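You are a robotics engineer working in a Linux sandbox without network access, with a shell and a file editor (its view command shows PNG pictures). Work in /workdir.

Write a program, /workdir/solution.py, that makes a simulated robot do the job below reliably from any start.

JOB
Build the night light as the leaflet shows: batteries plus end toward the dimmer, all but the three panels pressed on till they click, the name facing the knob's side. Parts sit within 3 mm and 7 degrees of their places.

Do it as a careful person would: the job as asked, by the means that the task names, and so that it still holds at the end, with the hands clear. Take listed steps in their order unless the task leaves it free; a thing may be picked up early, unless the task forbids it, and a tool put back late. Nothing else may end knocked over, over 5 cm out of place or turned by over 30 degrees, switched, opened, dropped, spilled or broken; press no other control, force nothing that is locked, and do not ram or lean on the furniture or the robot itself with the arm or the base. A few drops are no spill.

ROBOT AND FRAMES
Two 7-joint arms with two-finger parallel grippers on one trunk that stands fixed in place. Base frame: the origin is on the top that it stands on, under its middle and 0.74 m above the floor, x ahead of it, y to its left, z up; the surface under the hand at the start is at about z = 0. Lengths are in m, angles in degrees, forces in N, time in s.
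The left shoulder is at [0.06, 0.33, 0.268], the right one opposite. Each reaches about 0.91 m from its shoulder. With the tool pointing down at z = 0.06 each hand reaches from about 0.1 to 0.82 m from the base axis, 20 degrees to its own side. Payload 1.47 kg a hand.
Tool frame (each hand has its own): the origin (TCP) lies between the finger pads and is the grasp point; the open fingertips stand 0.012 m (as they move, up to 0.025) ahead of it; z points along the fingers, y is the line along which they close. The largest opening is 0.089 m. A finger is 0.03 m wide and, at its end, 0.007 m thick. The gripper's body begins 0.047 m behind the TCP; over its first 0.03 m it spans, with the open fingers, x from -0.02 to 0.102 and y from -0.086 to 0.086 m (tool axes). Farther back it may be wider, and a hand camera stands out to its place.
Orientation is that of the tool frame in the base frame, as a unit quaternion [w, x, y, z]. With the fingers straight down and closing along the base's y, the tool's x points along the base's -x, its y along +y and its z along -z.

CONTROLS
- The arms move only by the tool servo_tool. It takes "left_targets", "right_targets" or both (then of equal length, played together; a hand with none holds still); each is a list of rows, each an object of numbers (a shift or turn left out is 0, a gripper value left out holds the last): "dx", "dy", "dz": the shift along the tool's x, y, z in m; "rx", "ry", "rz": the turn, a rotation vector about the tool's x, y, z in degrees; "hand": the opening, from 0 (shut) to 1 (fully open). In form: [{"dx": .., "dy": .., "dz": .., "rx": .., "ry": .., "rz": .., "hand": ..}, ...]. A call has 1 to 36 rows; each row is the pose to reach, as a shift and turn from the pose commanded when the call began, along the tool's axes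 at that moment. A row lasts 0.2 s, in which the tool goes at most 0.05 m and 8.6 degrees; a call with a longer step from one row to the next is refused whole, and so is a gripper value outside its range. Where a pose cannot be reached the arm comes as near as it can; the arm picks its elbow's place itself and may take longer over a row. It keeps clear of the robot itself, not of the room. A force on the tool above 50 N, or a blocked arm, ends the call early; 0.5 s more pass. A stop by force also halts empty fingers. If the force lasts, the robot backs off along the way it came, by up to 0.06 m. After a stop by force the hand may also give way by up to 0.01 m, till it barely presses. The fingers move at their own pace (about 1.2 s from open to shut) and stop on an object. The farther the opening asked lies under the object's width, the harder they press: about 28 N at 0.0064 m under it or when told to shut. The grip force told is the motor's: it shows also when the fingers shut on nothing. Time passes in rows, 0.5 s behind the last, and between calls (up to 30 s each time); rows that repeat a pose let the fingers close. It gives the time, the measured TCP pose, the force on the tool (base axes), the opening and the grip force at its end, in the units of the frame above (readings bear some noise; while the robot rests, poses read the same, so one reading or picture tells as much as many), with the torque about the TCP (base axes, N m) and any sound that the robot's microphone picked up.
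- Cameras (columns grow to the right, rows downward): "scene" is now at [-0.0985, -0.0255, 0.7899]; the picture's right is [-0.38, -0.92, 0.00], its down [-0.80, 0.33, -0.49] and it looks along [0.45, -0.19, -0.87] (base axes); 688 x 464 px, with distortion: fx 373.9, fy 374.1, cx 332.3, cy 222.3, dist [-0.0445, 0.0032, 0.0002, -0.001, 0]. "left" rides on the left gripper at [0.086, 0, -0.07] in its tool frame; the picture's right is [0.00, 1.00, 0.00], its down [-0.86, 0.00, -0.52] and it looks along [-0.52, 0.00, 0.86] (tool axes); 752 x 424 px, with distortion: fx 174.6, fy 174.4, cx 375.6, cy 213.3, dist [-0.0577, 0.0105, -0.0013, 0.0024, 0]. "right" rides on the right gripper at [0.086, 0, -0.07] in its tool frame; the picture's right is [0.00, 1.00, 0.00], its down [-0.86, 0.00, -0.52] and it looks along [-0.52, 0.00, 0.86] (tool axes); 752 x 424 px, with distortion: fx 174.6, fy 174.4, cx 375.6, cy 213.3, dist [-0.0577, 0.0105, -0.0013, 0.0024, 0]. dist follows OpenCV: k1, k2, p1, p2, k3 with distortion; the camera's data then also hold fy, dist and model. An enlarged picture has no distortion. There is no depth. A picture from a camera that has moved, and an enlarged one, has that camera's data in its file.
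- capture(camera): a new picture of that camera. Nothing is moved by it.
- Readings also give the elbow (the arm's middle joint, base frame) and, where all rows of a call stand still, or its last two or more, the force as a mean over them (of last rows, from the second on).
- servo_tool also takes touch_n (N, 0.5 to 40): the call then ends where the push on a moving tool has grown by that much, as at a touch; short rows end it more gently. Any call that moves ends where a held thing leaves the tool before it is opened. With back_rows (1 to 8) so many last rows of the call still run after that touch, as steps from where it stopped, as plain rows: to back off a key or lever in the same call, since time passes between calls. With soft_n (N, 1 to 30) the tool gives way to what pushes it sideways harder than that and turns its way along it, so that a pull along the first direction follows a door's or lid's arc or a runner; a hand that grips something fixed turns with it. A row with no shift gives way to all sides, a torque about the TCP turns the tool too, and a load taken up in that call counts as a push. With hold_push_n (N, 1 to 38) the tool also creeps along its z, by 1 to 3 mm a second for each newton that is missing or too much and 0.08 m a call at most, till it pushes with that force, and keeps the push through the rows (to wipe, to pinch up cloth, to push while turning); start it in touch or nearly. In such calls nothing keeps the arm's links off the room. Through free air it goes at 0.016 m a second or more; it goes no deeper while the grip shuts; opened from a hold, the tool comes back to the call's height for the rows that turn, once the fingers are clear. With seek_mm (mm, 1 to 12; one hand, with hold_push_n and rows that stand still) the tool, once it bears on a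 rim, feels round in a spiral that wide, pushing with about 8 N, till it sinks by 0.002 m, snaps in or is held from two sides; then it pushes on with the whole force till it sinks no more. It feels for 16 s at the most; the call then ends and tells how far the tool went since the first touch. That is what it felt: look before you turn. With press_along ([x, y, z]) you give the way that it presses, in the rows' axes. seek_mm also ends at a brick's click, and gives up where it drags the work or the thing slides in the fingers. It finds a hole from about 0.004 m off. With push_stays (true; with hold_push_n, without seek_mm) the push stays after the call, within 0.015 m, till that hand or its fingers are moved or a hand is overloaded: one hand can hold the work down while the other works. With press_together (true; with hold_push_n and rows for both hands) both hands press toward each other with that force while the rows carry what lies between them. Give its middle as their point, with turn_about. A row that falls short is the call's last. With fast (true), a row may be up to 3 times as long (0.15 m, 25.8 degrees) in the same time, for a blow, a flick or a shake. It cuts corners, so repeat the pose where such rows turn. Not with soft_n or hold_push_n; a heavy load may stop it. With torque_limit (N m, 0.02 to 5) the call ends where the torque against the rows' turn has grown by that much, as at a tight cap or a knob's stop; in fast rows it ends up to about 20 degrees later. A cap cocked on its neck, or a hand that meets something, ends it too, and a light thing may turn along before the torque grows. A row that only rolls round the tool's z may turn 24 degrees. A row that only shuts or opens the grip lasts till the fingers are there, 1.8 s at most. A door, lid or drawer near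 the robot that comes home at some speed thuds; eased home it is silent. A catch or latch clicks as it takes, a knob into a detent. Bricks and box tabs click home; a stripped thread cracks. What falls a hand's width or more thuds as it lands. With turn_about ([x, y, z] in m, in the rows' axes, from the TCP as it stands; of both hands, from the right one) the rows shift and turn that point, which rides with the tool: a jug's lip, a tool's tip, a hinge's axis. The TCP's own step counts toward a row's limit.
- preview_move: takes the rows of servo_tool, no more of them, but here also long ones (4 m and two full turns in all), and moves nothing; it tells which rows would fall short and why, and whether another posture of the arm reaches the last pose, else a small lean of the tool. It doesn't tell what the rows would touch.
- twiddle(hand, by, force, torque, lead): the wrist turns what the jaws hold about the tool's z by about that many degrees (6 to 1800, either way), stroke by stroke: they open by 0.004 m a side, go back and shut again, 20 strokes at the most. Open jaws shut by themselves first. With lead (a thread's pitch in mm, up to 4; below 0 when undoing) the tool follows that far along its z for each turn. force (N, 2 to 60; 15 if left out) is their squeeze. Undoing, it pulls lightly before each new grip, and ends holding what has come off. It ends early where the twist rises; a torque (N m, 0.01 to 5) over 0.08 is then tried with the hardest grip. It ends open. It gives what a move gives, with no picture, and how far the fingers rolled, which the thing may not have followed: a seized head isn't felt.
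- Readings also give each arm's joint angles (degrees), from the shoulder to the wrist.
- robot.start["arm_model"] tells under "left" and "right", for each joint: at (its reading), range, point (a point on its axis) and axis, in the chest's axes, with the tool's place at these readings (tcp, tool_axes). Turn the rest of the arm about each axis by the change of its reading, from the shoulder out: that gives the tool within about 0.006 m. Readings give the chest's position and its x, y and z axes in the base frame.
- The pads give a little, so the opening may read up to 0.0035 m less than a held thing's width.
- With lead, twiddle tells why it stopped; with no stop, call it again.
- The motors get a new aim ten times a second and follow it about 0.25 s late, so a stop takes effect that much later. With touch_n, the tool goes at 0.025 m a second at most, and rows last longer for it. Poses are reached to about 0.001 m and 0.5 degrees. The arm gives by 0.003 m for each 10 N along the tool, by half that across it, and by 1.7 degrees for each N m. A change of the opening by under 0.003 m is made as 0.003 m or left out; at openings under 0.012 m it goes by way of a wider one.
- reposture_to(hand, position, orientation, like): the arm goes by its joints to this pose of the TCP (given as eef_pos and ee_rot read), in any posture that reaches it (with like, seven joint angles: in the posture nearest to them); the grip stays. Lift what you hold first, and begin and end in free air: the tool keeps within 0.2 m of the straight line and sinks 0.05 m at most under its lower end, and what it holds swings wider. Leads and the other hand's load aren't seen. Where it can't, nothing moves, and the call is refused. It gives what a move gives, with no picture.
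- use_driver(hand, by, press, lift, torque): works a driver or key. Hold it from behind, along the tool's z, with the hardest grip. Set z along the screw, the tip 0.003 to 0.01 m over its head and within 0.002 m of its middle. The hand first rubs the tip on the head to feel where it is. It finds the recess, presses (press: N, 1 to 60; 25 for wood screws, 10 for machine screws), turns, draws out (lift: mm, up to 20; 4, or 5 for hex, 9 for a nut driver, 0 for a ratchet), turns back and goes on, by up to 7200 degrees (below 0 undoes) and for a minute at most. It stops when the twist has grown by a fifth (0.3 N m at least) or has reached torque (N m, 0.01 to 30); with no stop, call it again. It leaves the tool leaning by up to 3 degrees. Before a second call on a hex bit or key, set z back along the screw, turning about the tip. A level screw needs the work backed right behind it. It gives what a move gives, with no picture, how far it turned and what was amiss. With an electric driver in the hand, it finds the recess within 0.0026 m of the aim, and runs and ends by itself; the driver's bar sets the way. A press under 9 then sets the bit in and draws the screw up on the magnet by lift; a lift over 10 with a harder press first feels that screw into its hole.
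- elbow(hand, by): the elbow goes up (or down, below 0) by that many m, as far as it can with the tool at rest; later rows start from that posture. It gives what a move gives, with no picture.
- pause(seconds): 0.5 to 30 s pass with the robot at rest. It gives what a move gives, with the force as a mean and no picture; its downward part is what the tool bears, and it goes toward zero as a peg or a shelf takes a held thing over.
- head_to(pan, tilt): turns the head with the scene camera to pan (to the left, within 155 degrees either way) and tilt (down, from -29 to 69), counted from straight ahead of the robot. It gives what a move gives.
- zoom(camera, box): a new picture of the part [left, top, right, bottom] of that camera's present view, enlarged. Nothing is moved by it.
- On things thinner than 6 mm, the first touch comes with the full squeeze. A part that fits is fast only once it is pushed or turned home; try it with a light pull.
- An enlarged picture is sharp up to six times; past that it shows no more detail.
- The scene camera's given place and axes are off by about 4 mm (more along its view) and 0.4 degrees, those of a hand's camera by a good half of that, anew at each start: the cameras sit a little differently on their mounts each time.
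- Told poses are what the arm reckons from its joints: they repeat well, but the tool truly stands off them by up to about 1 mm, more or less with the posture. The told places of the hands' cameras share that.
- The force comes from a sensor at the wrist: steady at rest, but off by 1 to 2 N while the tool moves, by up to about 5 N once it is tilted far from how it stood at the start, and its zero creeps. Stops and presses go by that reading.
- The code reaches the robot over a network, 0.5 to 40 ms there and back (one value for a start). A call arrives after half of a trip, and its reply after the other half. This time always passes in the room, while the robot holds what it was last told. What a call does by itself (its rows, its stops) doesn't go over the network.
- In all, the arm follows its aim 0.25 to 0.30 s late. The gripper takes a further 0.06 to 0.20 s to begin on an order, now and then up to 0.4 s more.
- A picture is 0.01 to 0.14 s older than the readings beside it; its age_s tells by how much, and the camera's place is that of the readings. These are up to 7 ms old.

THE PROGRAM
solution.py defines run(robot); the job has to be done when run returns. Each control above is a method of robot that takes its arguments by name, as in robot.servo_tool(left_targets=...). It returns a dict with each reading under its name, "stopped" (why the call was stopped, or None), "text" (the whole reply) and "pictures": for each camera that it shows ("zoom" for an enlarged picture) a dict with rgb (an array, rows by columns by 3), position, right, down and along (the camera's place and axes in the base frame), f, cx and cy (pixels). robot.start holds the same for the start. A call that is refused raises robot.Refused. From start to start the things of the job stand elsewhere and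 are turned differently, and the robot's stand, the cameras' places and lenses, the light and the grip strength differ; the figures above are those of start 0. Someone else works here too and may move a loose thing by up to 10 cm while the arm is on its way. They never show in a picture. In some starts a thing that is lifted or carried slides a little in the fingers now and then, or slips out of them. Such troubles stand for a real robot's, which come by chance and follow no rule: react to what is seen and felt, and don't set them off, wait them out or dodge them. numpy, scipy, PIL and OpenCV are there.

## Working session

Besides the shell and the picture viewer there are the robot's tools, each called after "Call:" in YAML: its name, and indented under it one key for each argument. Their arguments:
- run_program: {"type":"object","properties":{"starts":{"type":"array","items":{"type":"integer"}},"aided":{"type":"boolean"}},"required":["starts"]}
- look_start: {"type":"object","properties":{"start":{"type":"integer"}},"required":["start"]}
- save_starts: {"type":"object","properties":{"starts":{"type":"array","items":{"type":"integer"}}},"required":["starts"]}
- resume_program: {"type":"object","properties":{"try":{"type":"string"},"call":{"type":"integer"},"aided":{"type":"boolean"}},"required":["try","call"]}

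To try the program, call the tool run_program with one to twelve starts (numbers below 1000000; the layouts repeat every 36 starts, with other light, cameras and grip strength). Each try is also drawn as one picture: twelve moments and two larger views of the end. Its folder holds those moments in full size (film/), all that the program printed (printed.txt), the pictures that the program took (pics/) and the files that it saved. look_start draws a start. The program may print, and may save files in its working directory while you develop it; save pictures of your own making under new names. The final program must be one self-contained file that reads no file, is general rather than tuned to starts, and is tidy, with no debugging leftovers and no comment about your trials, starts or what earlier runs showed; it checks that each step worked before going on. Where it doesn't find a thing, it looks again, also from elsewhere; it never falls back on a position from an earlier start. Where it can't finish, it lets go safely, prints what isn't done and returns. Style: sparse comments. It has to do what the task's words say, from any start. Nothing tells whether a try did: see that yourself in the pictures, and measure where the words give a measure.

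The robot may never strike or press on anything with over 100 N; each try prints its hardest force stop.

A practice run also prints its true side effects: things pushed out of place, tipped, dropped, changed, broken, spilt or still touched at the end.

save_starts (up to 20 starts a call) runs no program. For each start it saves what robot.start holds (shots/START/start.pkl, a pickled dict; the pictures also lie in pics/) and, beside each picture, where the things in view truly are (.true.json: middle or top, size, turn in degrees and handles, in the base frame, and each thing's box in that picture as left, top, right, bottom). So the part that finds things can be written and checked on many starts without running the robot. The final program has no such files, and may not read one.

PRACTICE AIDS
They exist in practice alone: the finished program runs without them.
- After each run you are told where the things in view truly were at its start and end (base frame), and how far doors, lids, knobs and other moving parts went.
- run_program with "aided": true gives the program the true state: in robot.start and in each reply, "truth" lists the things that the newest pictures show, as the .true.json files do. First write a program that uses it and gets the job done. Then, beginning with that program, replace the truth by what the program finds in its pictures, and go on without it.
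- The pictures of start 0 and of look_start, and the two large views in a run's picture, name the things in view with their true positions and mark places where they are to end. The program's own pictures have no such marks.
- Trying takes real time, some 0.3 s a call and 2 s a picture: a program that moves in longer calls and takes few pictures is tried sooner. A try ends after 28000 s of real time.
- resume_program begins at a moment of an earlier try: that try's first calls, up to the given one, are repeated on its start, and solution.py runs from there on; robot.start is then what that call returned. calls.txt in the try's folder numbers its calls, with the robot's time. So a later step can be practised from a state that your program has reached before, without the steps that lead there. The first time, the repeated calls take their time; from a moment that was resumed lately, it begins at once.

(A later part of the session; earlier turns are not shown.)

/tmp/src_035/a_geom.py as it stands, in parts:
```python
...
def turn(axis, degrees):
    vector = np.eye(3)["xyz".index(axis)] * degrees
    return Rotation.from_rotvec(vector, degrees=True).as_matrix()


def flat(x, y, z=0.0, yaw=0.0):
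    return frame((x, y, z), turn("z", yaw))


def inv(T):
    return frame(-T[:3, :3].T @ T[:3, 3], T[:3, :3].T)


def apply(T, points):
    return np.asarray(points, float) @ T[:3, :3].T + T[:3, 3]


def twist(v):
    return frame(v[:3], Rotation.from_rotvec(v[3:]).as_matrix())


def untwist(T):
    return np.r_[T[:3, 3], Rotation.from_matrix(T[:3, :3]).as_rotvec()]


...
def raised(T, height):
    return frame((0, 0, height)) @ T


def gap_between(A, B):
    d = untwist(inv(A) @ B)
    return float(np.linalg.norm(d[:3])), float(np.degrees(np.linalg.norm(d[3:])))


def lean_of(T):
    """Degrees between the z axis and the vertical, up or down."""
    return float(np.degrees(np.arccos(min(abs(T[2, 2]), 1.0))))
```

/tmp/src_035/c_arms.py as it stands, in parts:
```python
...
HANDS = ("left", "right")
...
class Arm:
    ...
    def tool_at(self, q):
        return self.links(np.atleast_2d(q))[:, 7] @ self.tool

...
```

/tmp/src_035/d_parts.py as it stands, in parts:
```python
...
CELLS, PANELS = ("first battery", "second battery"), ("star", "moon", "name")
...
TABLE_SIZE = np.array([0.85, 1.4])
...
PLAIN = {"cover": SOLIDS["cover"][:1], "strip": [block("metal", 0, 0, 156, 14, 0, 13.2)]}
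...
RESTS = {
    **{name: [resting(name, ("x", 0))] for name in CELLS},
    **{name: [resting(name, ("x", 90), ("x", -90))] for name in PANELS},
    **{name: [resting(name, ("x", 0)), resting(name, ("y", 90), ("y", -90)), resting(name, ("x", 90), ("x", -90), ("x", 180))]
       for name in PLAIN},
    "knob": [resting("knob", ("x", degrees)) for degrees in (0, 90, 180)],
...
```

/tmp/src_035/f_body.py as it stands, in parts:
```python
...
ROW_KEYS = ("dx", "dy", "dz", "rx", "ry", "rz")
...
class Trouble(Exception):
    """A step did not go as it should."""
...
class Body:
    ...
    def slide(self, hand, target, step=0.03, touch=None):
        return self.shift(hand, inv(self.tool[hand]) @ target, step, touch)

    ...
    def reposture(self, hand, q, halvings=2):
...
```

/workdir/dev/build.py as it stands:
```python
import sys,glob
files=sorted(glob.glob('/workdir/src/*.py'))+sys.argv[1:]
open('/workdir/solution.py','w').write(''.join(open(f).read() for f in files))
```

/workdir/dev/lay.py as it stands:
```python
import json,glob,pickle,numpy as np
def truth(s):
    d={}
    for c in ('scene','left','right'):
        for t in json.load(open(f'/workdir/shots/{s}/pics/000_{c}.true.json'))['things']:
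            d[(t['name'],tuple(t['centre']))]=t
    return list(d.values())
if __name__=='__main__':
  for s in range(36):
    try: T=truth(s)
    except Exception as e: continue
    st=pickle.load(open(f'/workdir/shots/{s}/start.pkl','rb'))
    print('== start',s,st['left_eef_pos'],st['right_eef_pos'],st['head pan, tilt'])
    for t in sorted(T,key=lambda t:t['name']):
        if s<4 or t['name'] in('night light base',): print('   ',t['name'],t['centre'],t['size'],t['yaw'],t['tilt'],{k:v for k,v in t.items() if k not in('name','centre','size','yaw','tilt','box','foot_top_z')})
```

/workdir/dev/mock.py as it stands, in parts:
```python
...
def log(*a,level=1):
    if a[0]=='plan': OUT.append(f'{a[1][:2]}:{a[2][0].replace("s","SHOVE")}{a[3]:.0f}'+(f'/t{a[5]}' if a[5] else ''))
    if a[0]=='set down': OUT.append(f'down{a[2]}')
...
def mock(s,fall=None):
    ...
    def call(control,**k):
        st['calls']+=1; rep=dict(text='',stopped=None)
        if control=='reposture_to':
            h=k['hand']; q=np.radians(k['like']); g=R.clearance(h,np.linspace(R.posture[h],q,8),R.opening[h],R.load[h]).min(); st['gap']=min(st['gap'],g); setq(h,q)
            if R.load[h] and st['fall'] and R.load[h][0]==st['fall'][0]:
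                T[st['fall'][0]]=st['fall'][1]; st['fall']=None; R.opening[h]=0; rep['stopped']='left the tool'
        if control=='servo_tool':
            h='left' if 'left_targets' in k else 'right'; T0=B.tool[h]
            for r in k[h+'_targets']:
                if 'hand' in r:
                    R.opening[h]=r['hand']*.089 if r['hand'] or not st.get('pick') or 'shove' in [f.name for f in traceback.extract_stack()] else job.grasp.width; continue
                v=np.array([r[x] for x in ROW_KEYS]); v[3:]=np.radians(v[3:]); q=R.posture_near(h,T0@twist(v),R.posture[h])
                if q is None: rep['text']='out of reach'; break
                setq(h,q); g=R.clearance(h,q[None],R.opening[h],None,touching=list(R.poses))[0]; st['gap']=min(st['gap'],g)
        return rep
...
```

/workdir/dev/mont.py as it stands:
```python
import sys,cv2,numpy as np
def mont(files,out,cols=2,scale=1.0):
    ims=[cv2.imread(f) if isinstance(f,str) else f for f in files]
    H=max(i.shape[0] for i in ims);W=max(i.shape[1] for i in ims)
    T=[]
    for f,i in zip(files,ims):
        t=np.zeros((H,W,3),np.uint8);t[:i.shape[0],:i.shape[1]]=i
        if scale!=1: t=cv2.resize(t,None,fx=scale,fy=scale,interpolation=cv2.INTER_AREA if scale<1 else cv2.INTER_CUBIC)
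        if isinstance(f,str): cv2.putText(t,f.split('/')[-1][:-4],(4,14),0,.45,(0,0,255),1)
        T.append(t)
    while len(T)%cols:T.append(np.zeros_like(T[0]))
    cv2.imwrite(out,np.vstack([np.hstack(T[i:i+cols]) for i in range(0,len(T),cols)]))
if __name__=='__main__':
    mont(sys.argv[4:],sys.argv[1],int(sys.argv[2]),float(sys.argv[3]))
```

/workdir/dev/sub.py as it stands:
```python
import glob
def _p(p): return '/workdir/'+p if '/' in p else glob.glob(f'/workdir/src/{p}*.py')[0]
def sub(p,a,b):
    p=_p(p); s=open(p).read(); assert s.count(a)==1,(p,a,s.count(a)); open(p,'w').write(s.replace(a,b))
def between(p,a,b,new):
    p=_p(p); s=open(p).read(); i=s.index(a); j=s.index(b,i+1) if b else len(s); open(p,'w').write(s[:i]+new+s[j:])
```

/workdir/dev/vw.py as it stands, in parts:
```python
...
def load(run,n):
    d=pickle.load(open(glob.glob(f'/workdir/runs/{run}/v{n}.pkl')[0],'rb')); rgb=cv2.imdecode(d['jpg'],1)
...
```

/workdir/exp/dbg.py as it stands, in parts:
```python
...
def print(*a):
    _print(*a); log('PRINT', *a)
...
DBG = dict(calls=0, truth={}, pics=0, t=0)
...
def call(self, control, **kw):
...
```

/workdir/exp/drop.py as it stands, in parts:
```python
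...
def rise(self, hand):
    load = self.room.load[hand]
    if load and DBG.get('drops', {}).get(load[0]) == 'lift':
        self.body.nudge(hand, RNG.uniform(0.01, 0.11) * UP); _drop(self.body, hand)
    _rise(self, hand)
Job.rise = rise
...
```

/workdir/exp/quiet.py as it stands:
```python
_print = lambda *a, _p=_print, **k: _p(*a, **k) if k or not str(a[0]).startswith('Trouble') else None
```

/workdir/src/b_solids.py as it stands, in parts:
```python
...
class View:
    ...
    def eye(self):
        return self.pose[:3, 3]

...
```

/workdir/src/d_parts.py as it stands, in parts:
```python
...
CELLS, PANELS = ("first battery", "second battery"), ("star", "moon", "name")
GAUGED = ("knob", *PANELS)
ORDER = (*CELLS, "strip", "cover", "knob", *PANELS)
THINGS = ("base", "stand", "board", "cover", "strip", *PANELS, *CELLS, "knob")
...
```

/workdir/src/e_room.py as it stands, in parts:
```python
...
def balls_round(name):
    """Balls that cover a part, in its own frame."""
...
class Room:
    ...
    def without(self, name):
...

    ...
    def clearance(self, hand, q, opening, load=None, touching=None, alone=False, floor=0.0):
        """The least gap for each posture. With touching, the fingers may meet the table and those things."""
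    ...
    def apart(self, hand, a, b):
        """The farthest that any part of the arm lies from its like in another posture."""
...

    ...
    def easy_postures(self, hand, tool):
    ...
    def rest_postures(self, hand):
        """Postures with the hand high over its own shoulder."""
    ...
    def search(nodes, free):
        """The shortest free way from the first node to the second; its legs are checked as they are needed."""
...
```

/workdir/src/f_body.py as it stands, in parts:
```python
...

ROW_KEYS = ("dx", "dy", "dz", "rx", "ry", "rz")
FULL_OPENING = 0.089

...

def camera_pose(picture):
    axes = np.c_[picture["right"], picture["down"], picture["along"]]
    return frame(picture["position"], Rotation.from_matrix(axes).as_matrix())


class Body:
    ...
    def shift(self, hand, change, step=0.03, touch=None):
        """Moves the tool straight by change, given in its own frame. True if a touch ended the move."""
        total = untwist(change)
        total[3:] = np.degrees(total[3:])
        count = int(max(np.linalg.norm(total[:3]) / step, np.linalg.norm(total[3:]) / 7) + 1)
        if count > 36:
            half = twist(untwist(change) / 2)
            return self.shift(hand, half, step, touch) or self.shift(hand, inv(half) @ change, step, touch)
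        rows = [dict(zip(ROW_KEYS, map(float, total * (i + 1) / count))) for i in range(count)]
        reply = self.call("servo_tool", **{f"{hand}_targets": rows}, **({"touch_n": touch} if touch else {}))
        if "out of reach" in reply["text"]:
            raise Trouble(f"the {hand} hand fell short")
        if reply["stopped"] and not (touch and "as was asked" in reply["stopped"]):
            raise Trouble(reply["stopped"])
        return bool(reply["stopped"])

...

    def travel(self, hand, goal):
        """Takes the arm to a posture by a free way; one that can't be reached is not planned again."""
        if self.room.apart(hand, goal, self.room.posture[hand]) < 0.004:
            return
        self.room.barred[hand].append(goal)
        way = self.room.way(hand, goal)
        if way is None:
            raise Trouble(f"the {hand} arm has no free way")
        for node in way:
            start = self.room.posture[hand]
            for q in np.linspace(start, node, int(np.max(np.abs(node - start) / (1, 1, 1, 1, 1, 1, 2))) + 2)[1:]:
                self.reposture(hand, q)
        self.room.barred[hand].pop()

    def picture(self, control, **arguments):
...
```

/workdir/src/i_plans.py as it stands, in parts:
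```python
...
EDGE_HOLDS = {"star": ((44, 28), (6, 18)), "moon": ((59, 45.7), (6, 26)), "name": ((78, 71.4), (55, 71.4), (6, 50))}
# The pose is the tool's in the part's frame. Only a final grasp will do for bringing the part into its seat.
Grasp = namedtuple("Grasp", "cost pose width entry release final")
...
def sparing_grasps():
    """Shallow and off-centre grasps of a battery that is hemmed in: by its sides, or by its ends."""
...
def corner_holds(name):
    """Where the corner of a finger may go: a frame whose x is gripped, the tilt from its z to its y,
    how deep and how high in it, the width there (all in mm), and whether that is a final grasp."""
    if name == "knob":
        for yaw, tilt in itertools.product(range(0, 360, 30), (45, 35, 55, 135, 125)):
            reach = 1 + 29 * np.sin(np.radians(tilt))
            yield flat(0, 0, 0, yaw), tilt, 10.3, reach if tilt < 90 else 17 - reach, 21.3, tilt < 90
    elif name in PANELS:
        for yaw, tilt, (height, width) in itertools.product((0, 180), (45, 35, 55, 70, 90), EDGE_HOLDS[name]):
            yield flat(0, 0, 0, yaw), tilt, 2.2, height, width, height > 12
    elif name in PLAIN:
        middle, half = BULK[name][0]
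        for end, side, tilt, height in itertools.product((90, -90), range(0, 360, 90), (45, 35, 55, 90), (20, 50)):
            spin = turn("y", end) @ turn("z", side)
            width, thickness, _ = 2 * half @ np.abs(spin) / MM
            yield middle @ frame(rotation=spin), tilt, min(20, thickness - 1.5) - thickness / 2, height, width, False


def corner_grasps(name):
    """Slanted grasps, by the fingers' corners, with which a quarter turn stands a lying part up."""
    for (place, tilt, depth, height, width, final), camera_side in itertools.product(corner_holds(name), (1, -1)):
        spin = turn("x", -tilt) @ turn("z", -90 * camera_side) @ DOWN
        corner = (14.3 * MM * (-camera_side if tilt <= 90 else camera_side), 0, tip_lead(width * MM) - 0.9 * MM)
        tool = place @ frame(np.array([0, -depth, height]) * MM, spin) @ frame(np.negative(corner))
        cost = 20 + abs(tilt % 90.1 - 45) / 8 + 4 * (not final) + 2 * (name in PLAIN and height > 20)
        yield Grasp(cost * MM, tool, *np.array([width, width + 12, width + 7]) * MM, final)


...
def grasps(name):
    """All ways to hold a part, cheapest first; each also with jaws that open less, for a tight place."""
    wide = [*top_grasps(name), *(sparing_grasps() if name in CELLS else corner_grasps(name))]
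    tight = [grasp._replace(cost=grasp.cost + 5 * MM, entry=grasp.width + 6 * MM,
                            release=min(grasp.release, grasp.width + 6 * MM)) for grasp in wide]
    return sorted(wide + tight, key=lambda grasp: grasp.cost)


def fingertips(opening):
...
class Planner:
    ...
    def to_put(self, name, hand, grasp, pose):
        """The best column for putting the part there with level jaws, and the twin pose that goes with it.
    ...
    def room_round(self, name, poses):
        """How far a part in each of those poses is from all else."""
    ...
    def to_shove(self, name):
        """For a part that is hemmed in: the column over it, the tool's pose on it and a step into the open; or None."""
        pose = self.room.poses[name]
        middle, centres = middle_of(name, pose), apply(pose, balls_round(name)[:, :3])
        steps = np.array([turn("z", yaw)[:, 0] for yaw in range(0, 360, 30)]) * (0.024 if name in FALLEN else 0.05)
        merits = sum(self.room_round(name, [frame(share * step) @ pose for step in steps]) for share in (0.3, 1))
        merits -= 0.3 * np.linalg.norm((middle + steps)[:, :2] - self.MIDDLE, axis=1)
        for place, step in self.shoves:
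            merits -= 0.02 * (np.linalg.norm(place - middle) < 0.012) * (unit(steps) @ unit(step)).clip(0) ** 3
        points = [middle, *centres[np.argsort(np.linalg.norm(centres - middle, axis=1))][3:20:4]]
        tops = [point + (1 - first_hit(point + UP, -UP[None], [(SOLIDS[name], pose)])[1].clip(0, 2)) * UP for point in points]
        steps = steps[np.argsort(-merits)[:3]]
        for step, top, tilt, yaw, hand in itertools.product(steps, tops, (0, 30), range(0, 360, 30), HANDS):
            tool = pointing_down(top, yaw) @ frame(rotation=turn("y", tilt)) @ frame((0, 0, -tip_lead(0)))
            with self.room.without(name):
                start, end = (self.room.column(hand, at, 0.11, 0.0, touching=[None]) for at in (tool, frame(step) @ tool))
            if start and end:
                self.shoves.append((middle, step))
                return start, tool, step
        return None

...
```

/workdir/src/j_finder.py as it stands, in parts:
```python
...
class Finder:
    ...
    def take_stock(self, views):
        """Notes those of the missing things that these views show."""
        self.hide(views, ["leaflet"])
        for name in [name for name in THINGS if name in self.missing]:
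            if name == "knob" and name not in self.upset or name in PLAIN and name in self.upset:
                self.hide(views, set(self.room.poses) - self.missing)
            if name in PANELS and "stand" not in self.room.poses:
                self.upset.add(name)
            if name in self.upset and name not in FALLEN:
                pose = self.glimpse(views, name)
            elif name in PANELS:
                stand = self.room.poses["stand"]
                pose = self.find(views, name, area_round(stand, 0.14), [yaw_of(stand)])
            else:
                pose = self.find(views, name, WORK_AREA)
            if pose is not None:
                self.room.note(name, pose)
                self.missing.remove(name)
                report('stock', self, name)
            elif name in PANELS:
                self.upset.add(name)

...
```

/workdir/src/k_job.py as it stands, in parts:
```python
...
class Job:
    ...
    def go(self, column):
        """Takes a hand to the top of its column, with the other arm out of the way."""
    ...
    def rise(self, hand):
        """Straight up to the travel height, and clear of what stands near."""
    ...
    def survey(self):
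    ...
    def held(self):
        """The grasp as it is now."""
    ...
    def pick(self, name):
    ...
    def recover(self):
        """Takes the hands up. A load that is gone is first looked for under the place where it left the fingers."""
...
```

View /workdir/runs/035_start200/film.png

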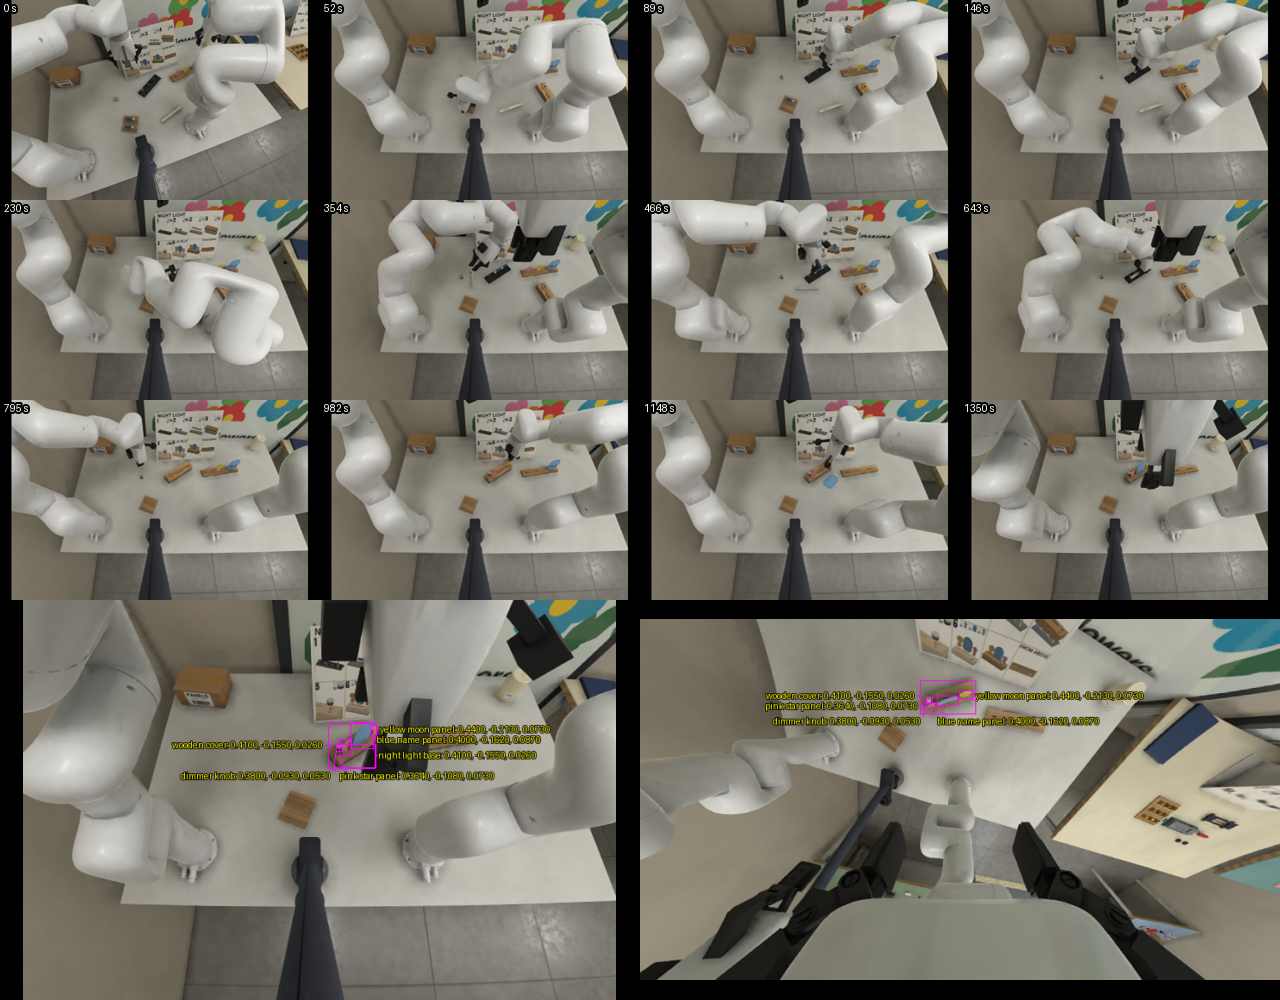

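```bash
cd /workdir/dev; cat env.py; cat > t_cover.py <<'E'
from mock import *
S=int(sys.argv[1]); NAME={'cell':CELLS[0]}.get(sys.argv[2],sys.argv[2]); STAGE=int(sys.argv[3]) if len(sys.argv)>3 else 0
job,st,T=mock(S); R=job.room; R.poses.update(T); 
for h in HANDS: R.posture[h]=R.rest_postures(h)[0]
ys=np.arange(0.66,-0.68,-0.03); xs=np.arange(0.62,-0.12,-0.03)
def row(x):
    rng=np.random.default_rng(int(x*1000)+500); out=''
    for y in ys:
        pose=flat(x,y,0,rng.uniform(0,360))@RESTS[NAME][STAGE][0]; R.poses[NAME]=pose
        loc=apply(inv(T['table']),(x,y,0))[:2]
        if np.any(np.abs(loc)>TABLE_SIZE/2): out+=' '; continue
        b=balls_round(NAME); c=apply(pose,b[:,:3])
        if job.planner.room_round(NAME,[pose])[0]<-0.002: out+='#'; continue
        if np.min(np.hypot(c[:,0]+0.005,c[:,1]))<0.058 or min(np.min(np.hypot(*(c[:,:2]-R.arms[h].shoulder[:2]).T)) for h in HANDS)<0.07: out+='O'; continue
        picks=job.planner.picks(NAME,pose)
        n=next((n for n in range(len(grasps(NAME))) for h in HANDS if picks(h,n)),None)
        out+=('.' if grasps(NAME)[n].final else ':') if n is not None else 's' if job.planner.to_shove(NAME) else 'X'
    return f'{x:5.2f} '+' '.join(out)
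if __name__=='__main__':
    for l in Pool(2).imap(row,xs): print(l,flush=True)
E
export OMP_NUM_THREADS=1; time python3 t_cover.py 27 cell
```

```text
import sys,glob,pickle,time,json; sys.path.insert(0,'/workdir/dev')
for _f in sorted(glob.glob('/workdir/src/*.py')): exec(compile(open(_f).read(),_f,'exec'))
from lay import truth
from mont import mont
np.set_printoptions(precision=2,suppress=True,linewidth=170)
NAMES={'night light base':'base','wooden cover':'cover','white light strip':'strip','dimmer knob':'knob','pink star panel':'star','yellow moon panel':'moon','blue name panel':'name','panel stand':'stand','battery board':'board','leaflet':'leaflet'}
def true_poses(T):
    P={}; cells=list(CELLS)
    for t in T:
        n=cells.pop(0) if t['name']=='battery' else NAMES.get(t['name'])
        if n: P[n]=flat(*t['centre'][:2],0.006 if n in CELLS else 0.005 if n in PANELS else 0,t['yaw'])
    return P
def start_of(s): return pickle.load(open(f'/workdir/shots/{s}/start.pkl','rb'))
def room_of(s):
    st=start_of(s); R=Room({h:Arm(st['arm_model'][h],np.array(st['chest position'])) for h in HANDS}); R.poses=true_poses(truth(s)); R.poses['table']=pickle.load(open('/workdir/dev/tables.pkl','rb'))[s]
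    for h in HANDS: R.posture[h]=np.radians(st[h+'_joint angles']); R.opening[h]=.089
    return R
 0.62 # # # # # # # # X X # # # # # # X X X X X X X X X X . . . . . . . . . s # # # # # # # # #
 0.59 # # # # # # # X X X X X X X X X X X X X X X # X # X . . . . . . . . . s # # # # # # # # #
 0.56 # # # # # # # # s s X # # # # # # # # # # # # # # X . . . . . . . . . X # # # # # # # # #
 0.53 # # # # # # # # . s # # # # # # # # # # # # # # # # . . . . . . # . s s # # # # # # # # #
 0.50 X X X X X X X s . . . # # # # # # # : : # # # # # # : # # # # # # # # s X X X X X X X s X
 0.47 . . . : . . : . . . . . . . . . . . . . . . . . . # # # # # # # # # # . . . . . . : : . .
 0.44 . . . . . . . . . . . # # . . . . . . . . . . . . # # # # # # # # # . . . . . . . . . . .
 0.41 . . . . . . . . . . . . # # . . . . . . . . . . . . . . . . . . : . . . . . . . . . . . .
 0.38 . . . . . . . . . . . . . # # . . . . . . . . . . . . . . . . . . . . . . . . . . . . . .
 0.35 . . . . . . . . . . . . . # # # . . . . . . . . . . . . . . # # . . . . . . . . . . . . .
 0.32 . . . . . . . . . . . . . . # # . . . . . . . . . . . . . # # # # . . . . . . . . . . . .
 0.29 . . . . . . . . . . . . . . . . . . . . . # # # # # . . . # # # # . . . . . . . . . . . .
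 0.26 . . . . . . . . . . . . . . . . . . . . . # # # # # # # : # # # # . . . . . . . . . . . .
 0.23 . . . . . . . . . . . . . . . . . . . . . # # # # # # # # # # # # . . . . . . . . . . . .
 0.20 . . . . . . . . s s # . . . . . . . . . . . . . : # # # . # # # : . : s . . . . . . . . .
 0.17 . . . . . . . s s s # X : . . . . # # # . . . . . . . . . # # # X X s s s . : . . . . . .
 0.14 . . . . . . . s s X O O X X : . . # : . . . . . . . . . . # # # O O X s s s . . . . . . .
 0.11 . . . . . . . s s X O O O O s . . . . . . : X . . . . . . . X X O O O O X s s . . . . . .
 0.08 . . . . . . s X X O O O O O X . . . . . X X X X : . . . . : X O O O O O X X s . . . . . .
 0.05 . . . . . X s s X O O O O O X . . . . . s O O O X . . . . . X O O O O O X s s . . . . . .
 0.02 . . . . . . X s s X O O O O X . . . . . O O O O O . . . . . X X O O O X s s s . . . . . .
-0.01 . . . . . . . s X X O O X X : . . . . : O O O O X . . . . . X X O O O X X s . . . . . . .
-0.04 . . . . . . . s s X s s X s : . . . . . O O O O O . . . . . . X s s X s s . . . . . . . .
-0.07 . . . . . . . s s s s s s . . . . . . . X X X X s . . . . . . . s s s X s . . . . . . . .
-0.10                                                                                          
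real	2m0.099s
user	3m36.288s
sys	0m1.924s
```

```bash
cd /workdir; cat > exp/mode_roll.py <<'E'


def run(robot):
    job = Job(robot); B, R = job.body, job.room; name = CELLS[0]
    job.survey(); job.search({name, 'base'})
    for h, v in ((0.13, 0), (0.04, 0.04), (0.13, 0.04), (0.04, 0.1), (0.13, 0.1), (0.13, 0.01), (0.04, 0.2), (0.13, 0.25)):
        for _ in range(4):
            try: job.misses = 0; job.pick(name); break
            except Trouble as t: print('pick', t); job.recover()
        if not any(R.load.values()): return
        hand = job.hand
        place = next(filter(job.to_put, [flat(0.39, 0.17, 0, 0), flat(0.39, 0.17, 0, 180)]))
        put = job.to_put(place); job.go(put.column)
        B.slide(hand, raised(place @ put.twin @ job.held().pose, h))
        d = np.array([0, -v * 0.2, 0]) @ B.tool[hand][:3, :3]; n = 5
        rows = [dict(dx=float(d[0] * i), dy=float(d[1] * i), dz=float(d[2] * i), **({'hand': 0.3} if i > 1 else {})) for i in range(1, n + 1)]
        R.load[hand] = None
        y0 = B.tool[hand][1, 3]
        B.call('servo_tool', **{hand + '_targets': rows}); job.rise(hand); B.call('pause', seconds=10)
        B.call('capture', camera=hand); T = [t for t in DBG['truth'] if t['name'] == 'battery' and t['centre'][2] < 0.01]
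        if not T: B.call('capture', camera='scene'); T = [t for t in DBG['truth'] if t['name'] == 'battery' and t['centre'][2] < 0.01]
        print('DROP', h, v, 'from y', round(y0, 3), 'to', round(B.tool[hand][1, 3], 3), [(t['centre'], t['yaw']) for t in T])
        if not T: return
        R.poses[name] = flat(*T[0]['centre'][:2], 0, T[0]['yaw'])
E
python3 dev/build.py exp/dbg.py exp/quiet.py exp/mode_roll.py
```

```text
(no output)
```

Call:
run_program:
  starts: [27]
  aided: true

```text
start 27: the program ran to its end; ended at 311 s after 197 calls; force stops 0; side effects: none; picture: runs/036_start27/film.png
truly, at the start (base frame, m): night light base middle [0.247, -0.062, 0.026], turned 77.0 degrees; yellow moon panel middle [0.471, -0.206, 0.046], turned -84.0 degrees; blue name panel middle [0.48, -0.3, 0.06], turned -84.0 degrees; pink star panel middle [0.464, -0.131, 0.046], turned -84.0 degrees; battery middle [0.114, 0.121, 0.013], turned -76.0 degrees; battery middle [0.162, 0.133, 0.013], turned -76.0 degrees; white light strip middle [0.392, 0.267, 0.007], turned 42.0 degrees; wooden cover middle [0.24, -0.252, 0.018], turned -6.0 degrees; dimmer knob middle [0.188, 0.361, 0.009], turned 169.0 degrees; leaflet middle [0.605, 0.138, 0.133], turned -87.0 degrees; panel stand middle [0.473, -0.225, 0.009], turned -84.0 degrees; stock carton middle [0.65, 0.59, 0.04], turned -97.0 degrees
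truly, at the end (base frame, m): night light base middle [0.247, -0.062, 0.026], turned 77.0 degrees; yellow moon panel middle [0.471, -0.206, 0.046], turned -84.0 degrees; blue name panel middle [0.48, -0.3, 0.06], turned -84.0 degrees; pink star panel middle [0.464, -0.131, 0.046], turned -84.0 degrees; battery middle [0.407, -0.25, 0.007], turned 3.0 degrees; battery middle [0.162, 0.133, 0.013], turned -76.0 degrees; white light strip middle [0.392, 0.267, 0.007], turned 42.0 degrees; wooden cover middle [0.24, -0.252, 0.018], turned -6.0 degrees; dimmer knob middle [0.188, 0.361, 0.009], turned 169.0 degrees; panel stand middle [0.473, -0.225, 0.009], turned -84.0 degrees; leaflet middle [0.605, 0.138, 0.133], turned -87.0 degrees; battery board middle [0.137, 0.127, 0.005], turned -76.0 degrees
DROP 0.13 0 from y 0.17 to 0.17 [([0.388, 0.172, 0.007], -1.0)]
DROP 0.04 0.04 from y 0.17 to 0.13 [([0.388, 0.158, 0.007], 0.0)]
DROP 0.13 0.04 from y 0.17 to 0.13 [([0.386, 0.156, 0.007], 0.0)]
DROP 0.04 0.1 from y 0.17 to 0.071 [([0.39, 0.137, 0.007], 0.0)]
DROP 0.13 0.1 from y 0.17 to 0.07 [([0.394, 0.11, 0.007], 7.0)]
DROP 0.13 0.01 from y 0.17 to 0.16 [([0.392, 0.151, 0.007], 4.0)]
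DROP 0.04 0.2 from y 0.17 to -0.03 [([0.387, 0.05, 0.007], -2.0)]
DROP 0.13 0.25 from y 0.171 to -0.078 [([0.407, -0.25, 0.007], 3.0)]
```

```bash
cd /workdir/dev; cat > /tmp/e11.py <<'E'
from sub import *
sub('f_body','''def camera_pose(picture):''','''def row_for(change):
    return dict(zip(("dx", "dy", "dz", "rx", "ry", "rz"), map(float, np.r_[change[:3], np.degrees(change[3:])])))


def camera_pose(picture):''')
sub('f_body','''ROW_KEYS = ("dx", "dy", "dz", "rx", "ry", "rz")
''','')
sub('f_body','''        total = untwist(change)
        total[3:] = np.degrees(total[3:])
        count = int(max(np.linalg.norm(total[:3]) / step, np.linalg.norm(total[3:]) / 7) + 1)
        if count > 36:
            half = twist(untwist(change) / 2)
''','''        total, count = untwist(change), int(max(np.divide(gap_between(np.eye(4), change), (step, 7)))) + 1
        if count > 36:
            half = twist(total / 2)
''')
sub('f_body','''        rows = [dict(zip(ROW_KEYS, map(float, total * (i + 1) / count))) for i in range(count)]
''','''        rows = [row_for(total * (i + 1) / count) for i in range(count)]
''')
sub('f_body','''    def travel(self, hand, goal):''','''    def glide(self, hand, q):
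        """Goes to a posture nearby so slowly that a part which falls does not roll away."""
        start, arm = self.room.posture[hand], self.room.arms[hand]
        tools = arm.tool_at(np.linspace(start, q, 9))
        count = int(8 * np.max(np.divide(list(map(gap_between, tools, tools[1:])), (0.018, 6.5)))) + 1
        if count > 20:
            self.glide(hand, (start + q) / 2)
            return self.glide(hand, q)
        rows = [row_for(untwist(inv(tools[0]) @ tool)) for tool in arm.tool_at(np.linspace(start, q, count + 1)[1:])]
        stopped = self.call("servo_tool", **{f"{hand}_targets": rows})["stopped"]
        log('   glide', count, round(self.room.apart(hand, q, self.room.posture[hand]) * 1e3), round(gap_between(tools[-1], self.tool[hand])[0] * 1e3), self.tool[hand][:3, 3], stopped)
        if stopped:
            raise Trouble(stopped)
        if self.room.apart(hand, q, self.room.posture[hand]) > 0.005:
            self.reposture(hand, q)

    def travel(self, hand, goal):''')
sub('f_body','''        for node in way:
''','''        load = self.room.load[hand]
        move = self.glide if load and load[0] in ROUND else self.reposture
        for node in way:
''')
sub('f_body','''[1:]:
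                self.reposture(hand, q)
''','''[1:]:
                move(hand, q)
''')
sub('d_parts','''GAUGED = ("knob", *PANELS)
''','''GAUGED, ROUND = ("knob", *PANELS), (*CELLS, "knob")
''')
sub('i_plans','''    elif name in PANELS:
        for yaw, tilt, (height''','''    elif name in CELLS:
        for tilt, (yaw, depth, width) in itertools.product((45, 30, 55), CELL_HOLDS):
            yield flat(0, 0, 0, yaw), tilt, depth, 2, width, False
    elif name in PANELS:
        for yaw, tilt, (height''')
sub('i_plans','''# The pose is the tool's in''','''# The way round that a battery is taken slantwise, how far past its middle, and its width there.
CELL_HOLDS = ((0, 0, 49.5), (180, 0, 49.5), (90, 0, 14), (-90, 0, 14), (90, -12, 14), (-90, -12, 14))
# The pose is the tool's in''')
sub('i_plans','''*(sparing_grasps() if name in CELLS else corner_grasps(name))]''','''*(sparing_grasps() if name in CELLS else ()), *corner_grasps(name)]''')
sub('i_plans','''+ 2 * (name in PLAIN and height > 20)''','''+ 2 * (name in PLAIN and height > 20) + 4 * (name in CELLS)''')
sub('dev/mock.py','for x in ROW_KEYS',"for x in ('dx','dy','dz','rx','ry','rz')")
E
PYTHONPATH=. python3 /tmp/e11.py; sed -i 's/name in FALLEN/name in ROUND/; s/name not in FALLEN/name not in ROUND/' ../src/*.py; grep -n "FALLEN\|ROUND\b" ../src/*.py | grep -v ALL_ROUND | cut -c1-170; export OMP_NUM_THREADS=1; time python3 t_cover.py 27 cell | sed -n '1,6p;14,24p'
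```

```text
../src/d_parts.py:9:GAUGED, ROUND = ("knob", *PANELS), (*CELLS, "knob")
../src/d_parts.py:147:FALLEN = {**dict.fromkeys(CELLS, [tipped(0, 12), tipped(0, 22)]), "knob": [tipped(90, 11), tipped(90, 55), tipped(180, 17)]}
../src/f_body.py:120:        move = self.glide if load and load[0] in ROUND else self.reposture
../src/i_plans.py:195:        steps = np.array([turn("z", yaw)[:, 0] for yaw in range(0, 360, 30)]) * (0.024 if name in ROUND else 0.05)
../src/j_finder.py:204:            if name in self.upset and name not in ROUND:
../src/j_finder.py:222:        if name in ROUND:
 0.62 # # # # # # # # X X # # # # # # X X X X X X X X X X . . . . . . . . . s # # # # # # # # #
 0.59 # # # # # # # X X X X X X X X X X X X X X X # X # X . . . . . . . . . s # # # # # # # # #
 0.56 # # # # # # # # s s X # # # # # # # # # # # # # # X . . . . . . . . . X # # # # # # # # #
 0.53 # # # # # # # # . s # # # # # # # # # # # # # # # # . . . . . . # . s s # # # # # # # # #
 0.50 X X X X X X X s . . . # # # # # # # : : # # # # # # : # # # # # # # # s X X X X X X X s X
 0.47 . . . : . . : . . . . . . . . . . . . . . . . . . # # # # # # # # # # . . . . . . : : . .
 0.23 . . . . . . . . . . . . . . . . . . . . . # # # # # # # # # # # # . . . . . . . . . . . .
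 0.20 . . . . . . . . s s # . . . . . . . . . . . . . : # # # . # # # : . : s . . . . . . . . .
 0.17 . . . . . . . s s s # X : . . . . # # # . . . . . . . . . # # # X X s s s . : . . . . . .
 0.14 . . . . . . . s s X O O X X : . . # : . . . . . . . . . . # # # O O X s s s . . . . . . .
 0.11 . . . . . . . s s X O O O O s . . . . . . : X . . . . . . . X X O O O O X s s . . . . . .
 0.08 . . . . . . s X X O O O O O X . . . . . X X X X : . . . . : X O O O O O X X s . . . . . .
 0.05 . . . . . X s s X O O O O O X . . . . . s O O O X . . . . . X O O O O O X s s . . . . . .
 0.02 . . . . . . X s s X O O O O X . . . . . O O O O O . . . . . X X O O O X s s s . . . . . .
-0.01 . . . . . . . s X X O O X X : . . . . : O O O O X . . . . . X X O O O X X s . . . . . . .
-0.04 . . . . . . . s s X s s X s : . . . . . O O O O O . . . . . . X s s X s s . . . . . . . .
-0.07 . . . . . . . s s s s s s . . . . . . . X X X X s . . . . . . . s s s X s . . . . . . . .
real	1m51.737s
user	3m23.200s
sys	0m1.989s
```

```bash
cd /workdir/dev; cat > /tmp/t.py <<'E'
from mock import *
job,st,T=mock(27); R=job.room; R.poses.update(T)
for h in HANDS: R.posture[h]=R.rest_postures(h)[0]
N=CELLS[0]
for xy in ((0.38,0.08,0),(0.062,0.019,68),(0.085,0.0,90),(0.17,0.36,30)):
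    pose=flat(xy[0],xy[1],0,xy[2]); R.poses[N]=pose; picks=job.planner.picks(N,pose)
    ok=[(n,h) for n,g in enumerate(grasps(N)) for h in HANDS if lean_of(g.pose)>26 and picks(h,n)]
    print(xy,len(grasps(N)),len(ok))
    if not ok:
        best=[]
        for n,g in enumerate(grasps(N)):
            for h in HANDS:
                tool=pose@g.pose; q=R.easy_postures(h,tool)
                if len(q):
                    with R.without(N): best.append((round(R.clearance(h,q,g.entry,None,[None],alone=True).max()*1e3,1),h,round(lean_of(g.pose)),round(g.width*1e3)))
        print(sorted(best)[::-1][:6])
E
PYTHONPATH=. OMP_NUM_THREADS=1 python3 /tmp/t.py
```

```text
Traceback (most recent call last):
  File "/tmp/t.py", line 1, in <module>
    from mock import *
  File "/workdir/dev/mock.py", line 1, in <module>
    from env import *
  File "/workdir/dev/env.py", line 2, in <module>
    for _f in sorted(glob.glob('/workdir/src/*.py')): exec(compile(open(_f).read(),_f,'exec'))
                                                      ~~~~^^^^^^^^^^^^^^^^^^^^^^^^^^^^^^^^^^^^
  File "/workdir/src/a_geom.py", line 8, in <module>
    import cv2
ModuleNotFoundError: No module named 'cv2'
```

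```bash
cd /workdir/dev; echo "PP=$PYTHONPATH"; PYTHONPATH=.:$PYTHONPATH OMP_NUM_THREADS=1 python3 /tmp/t.py
```

```text
(0.38, 0.08, 0) 156 0
[(np.float64(47.3), 'right', 0, 50), (np.float64(47.3), 'right', 0, 50), (np.float64(47.3), 'right', 0, 50), (np.float64(47.3), 'right', 0, 50), (np.float64(47.3), 'right', 0, 50), (np.float64(47.3), 'right', 0, 50)]
(0.062, 0.019, 68) 156 0
[(np.float64(13.1), 'right', 30, 14), (np.float64(13.1), 'right', 30, 14), (np.float64(9.9), 'right', 30, 14), (np.float64(9.9), 'right', 30, 14), (np.float64(3.6), 'right', 45, 14), (np.float64(3.6), 'right', 45, 14)]
(0.085, 0.0, 90) 156 0
[(np.float64(10.7), 'right', 30, 14), (np.float64(10.7), 'right', 30, 14), (np.float64(10.7), 'left', 30, 14), (np.float64(10.7), 'left', 30, 14), (np.float64(2.3), 'right', 30, 14), (np.float64(2.3), 'right', 30, 14)]
(0.17, 0.36, 30) 156 0
[(np.float64(4.0), 'left', 45, 50), (np.float64(3.3), 'left', 30, 50), (np.float64(2.3), 'left', 30, 50), (np.float64(2.2), 'left', 45, 50), (np.float64(0.5), 'left', 55, 14), (np.float64(0.2), 'right', 24, 14)]
```

```bash
cd /workdir/dev; cat > /tmp/t2.py <<'E'
from mock import *
job,st,T=mock(27); R=job.room; R.poses.update(T)
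for h in HANDS: R.posture[h]=R.rest_postures(h)[0]
N=CELLS[0]
pose=flat(0.38,0.08,0,0); R.poses[N]=pose; picks=job.planner.picks(N,pose)
for n,g in list(enumerate(grasps(N)))[::9]:
    tool=pose@g.pose; tips=apply(tool, np.vstack([fingertips(g.entry), fingertips(g.width)]))
    print(n,round(lean_of(g.pose)),round(g.width*1e3),round(g.entry*1e3),(tips[:,2].min()*1e3).round(1),tool[2,:3],[bool(picks(h,n)) for h in HANDS])
E
PYTHONPATH=.:$PYTHONPATH OMP_NUM_THREADS=1 python3 /tmp/t2.py
```

```text
0 0 14 26 4.9 [ 0.  0. -1.] [True, True]
9 24 14 26 -3.0 [ 0.    0.41 -0.91] [False, False]
18 24 14 20 -1.9 [ 0.   -0.41 -0.91] [False, False]
27 0 14 26 3.9 [ 0.  0. -1.] [True, True]
36 0 14 26 6.9 [ 0.  0. -1.] [True, True]
45 0 50 62 10.9 [ 0.  0. -1.] [True, True]
54 0 50 56 5.9 [ 0.  0. -1.] [True, True]
63 45 14 26 -18.2 [ 0.71 -0.   -0.71] [False, False]
72 0 14 20 3.9 [ 0.  0. -1.] [True, True]
81 55 50 62 -21.4 [ 0.82 -0.   -0.57] [False, False]
90 0 14 20 6.9 [ 0.  0. -1.] [True, True]
99 30 14 26 -12.3 [ 0.5  -0.   -0.87] [False, False]
108 0 14 20 3.9 [ 0.  0. -1.] [True, True]
117 0 14 20 6.9 [ 0.  0. -1.] [True, True]
126 45 14 20 -18.2 [-0.71 -0.   -0.71] [False, False]
135 55 50 56 -21.4 [ 0.82 -0.   -0.57] [False, False]
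144 30 50 56 -12.3 [-0.5  -0.   -0.87] [False, False]
153 30 14 20 -12.3 [ 0.5  -0.   -0.87] [False, False]
```

```bash
cd /workdir/dev; cat > /tmp/e12.py <<'E'
from sub import *
sub('i_plans','''            yield flat(0, 0, 0, yaw), tilt, depth, 2, width, False
''','''            across, up, _ = turn("z", tilt) @ (28.6, 0, 0)
            yield flat(0, 0, 0, yaw), tilt, depth + across, 2 + up, width, False
''')
E
export PYTHONPATH=.:$PYTHONPATH OMP_NUM_THREADS=1; python3 /tmp/e12.py; python3 /tmp/t2.py | sed -n '8,12p'; python3 /tmp/t.py | cut -c1-200;  python3 t_cover.py 27 cell | sed -n '1,6p;14,24p'
```

```text
63 45 14 26 2.0 [ 0.71 -0.   -0.71] [False, False]
72 0 14 20 3.9 [ 0.  0. -1.] [True, True]
81 55 50 62 2.0 [ 0.82 -0.   -0.57] [True, True]
90 0 14 20 6.9 [ 0.  0. -1.] [True, True]
99 30 14 26 2.0 [ 0.5  -0.   -0.87] [True, True]
(0.38, 0.08, 0) 156 70
(0.062, 0.019, 68) 156 0
[(np.float64(12.8), 'right', 55, 14), (np.float64(10.7), 'right', 55, 14), (np.float64(7.4), 'right', 30, 14), (np.float64(5.8), 'right', 30, 14), (np.float64(5.3), 'right', 55, 14), (np.float64(2.9),
(0.085, 0.0, 90) 156 6
(0.17, 0.36, 30) 156 1
 0.62 # # # # # # # # X X # # # # # # X X X X X X X X X X . . . . . . . . . : # # # # # # # # #
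 0.59 # # # # # # # X X X X X X X X X X X X X X X # X # X . . . . . . . . . s # # # # # # # # #
 0.56 # # # # # # # # : : X # # # # # # # # # # # # # # X . . . . . . . . . X # # # # # # # # #
 0.53 # # # # # # # # . s # # # # # # # # # # # # # # # # . . . . . . # . s s # # # # # # # # #
 0.50 : : : : : : : : . . . # # # # # # # : : # # # # # # : # # # # # # # # : : X : : : : X s :
 0.47 . . . : . . : . . . . . . . . . . . . . . . . . . # # # # # # # # # # . . . . . . : : . .
 0.23 . . . . . . . . . . . . . . . . . . . . . # # # # # # # # # # # # . . . . . . . . . . . .
 0.20 . . . . . . . . : : # . . . . . . . . . . . . . : # # # . # # # : . : : . . . . . . . . .
 0.17 . . . . . . . : : : # : : . . . . # # # . . . . . . . . . # # # X : : : : . : . . . . . .
 0.14 . . . . . . . : : : O O X : : . . # : . . . . . . . . . . # # # O O X s : : . . . . . . .
 0.11 . . . . . . . : : X O O O O : . . . . . . : : . . . . . . . : X O O O O : : : . . . . . .
 0.08 . . . . . . : : X O O O O O X . . . . . : : X : : . . . . : X O O O O O X : : . . . . . .
 0.05 . . . . . : : : X O O O O O X . . . . . : O O O : . . . . . X O O O O O X : : . . . . . .
 0.02 . . . . . . : : : X O O O O X . . . . . O O O O O . . . . . : X O O O X : : : . . . . . .
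-0.01 . . . . . . . : : X O O X X : . . . . : O O O O X . . . . . : X O O O X : : . . . . . . .
-0.04 . . . . . . . : : : : : : : : . . . . . O O O O O . . . . . . : : : : : : . . . . . . . .
-0.07 . . . . . . . : : : : : : . . . . . . . : X X X : . . . . . . . : : : : : . . . . . . . .
```

```bash
cd /workdir/dev; export OMP_NUM_THREADS=1; python3 mock.py 0 12 3 27 | cut -c1-200; cd ..; python3 dev/build.py exp/dbg.py exp/quiet.py; cat exp/drop.py exp/mode_all.py
```

```text
 0 fi:l18 se:l18 st:l20 co:r12 kn:l14 st:r16 mo:r20 na:r18 | 8 gap 10 calls 235 8s
12 fi:l18 se:l15 st:l16 co:r2/t15 aside130/130,66,v0.8 kn:r8/t30 st:r12/t15 mo:r19 na:r14 | 8 gap 8 calls 240 23s
 3 fi:r3/t12 se:r19 st:r4/t15 co:l19 kn:r14 st:r19 mo:r19 na:r19 | 8 gap 8 calls 233 12s
27 fi:r19 se:r19 st:r18 co:r14 kn:r11/t15 aside60/85,0,v1.0 st:l19 mo:l19 na:r18 | 8 gap 10 calls 240 12s


# debug: lets parts fall once
RNG = np.random.default_rng()
def arm_drops(names, lift=0.55):
    DBG['drops'] = {n: 'lift' if RNG.random() < lift else 'travel' for n in names}
def _drop(body, hand):
    name = body.room.load[hand][0]; DBG['drops'].pop(name)
    log('DROP', name, body.tool[hand][:3, 3].round(3), round(lean_of(body.tool[hand])))
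    body.grip(hand, body.room.opening[hand] + 0.005); body.call('pause', seconds=0.5); body.grip(hand, 0)
    raise Trouble('left the tool')
_rise = Job.rise
def rise(self, hand):
    load = self.room.load[hand]
    if load and DBG.get('drops', {}).get(load[0]) == 'lift':
        self.body.nudge(hand, RNG.uniform(0.01, 0.11) * UP); _drop(self.body, hand)
    _rise(self, hand)
Job.rise = rise
_travel = Body.travel
def travel(self, hand, goal):
    load = self.room.load[hand]
    if load and DBG.get('drops', {}).get(load[0]) == 'travel':
        way = self.room.way(hand, goal)
        if way:
            nodes = [self.room.posture[hand], *way]; u = RNG.uniform(0.1, len(way)); i = int(u)
            for q in [*nodes[1:i + 1], nodes[i] + (u - i) * (nodes[i + 1] - nodes[i])]:
                for p in np.linspace(self.room.posture[hand], q, int(np.abs(q - self.room.posture[hand])[:6].max()) + 2)[1:]:
                    tool = self.room.arms[hand].tool_at(p)[0]; x, y, z, w = Rotation.from_matrix(tool[:3, :3]).as_quat().tolist()
                    self.call("reposture_to", hand=hand, position=tool[:3, 3].tolist(), orientation=[w, x, y, z], like=np.degrees(p).tolist())
            _drop(self, hand)
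    _travel(self, hand, goal)
Body.travel = travel
_print = lambda *a, _p=_print, **k: _p(*a, **k) if k or not str(a[0]).startswith('Trouble') else None
arm_drops([n for n in ORDER if RNG.random() < 0.6], 0.6)
```

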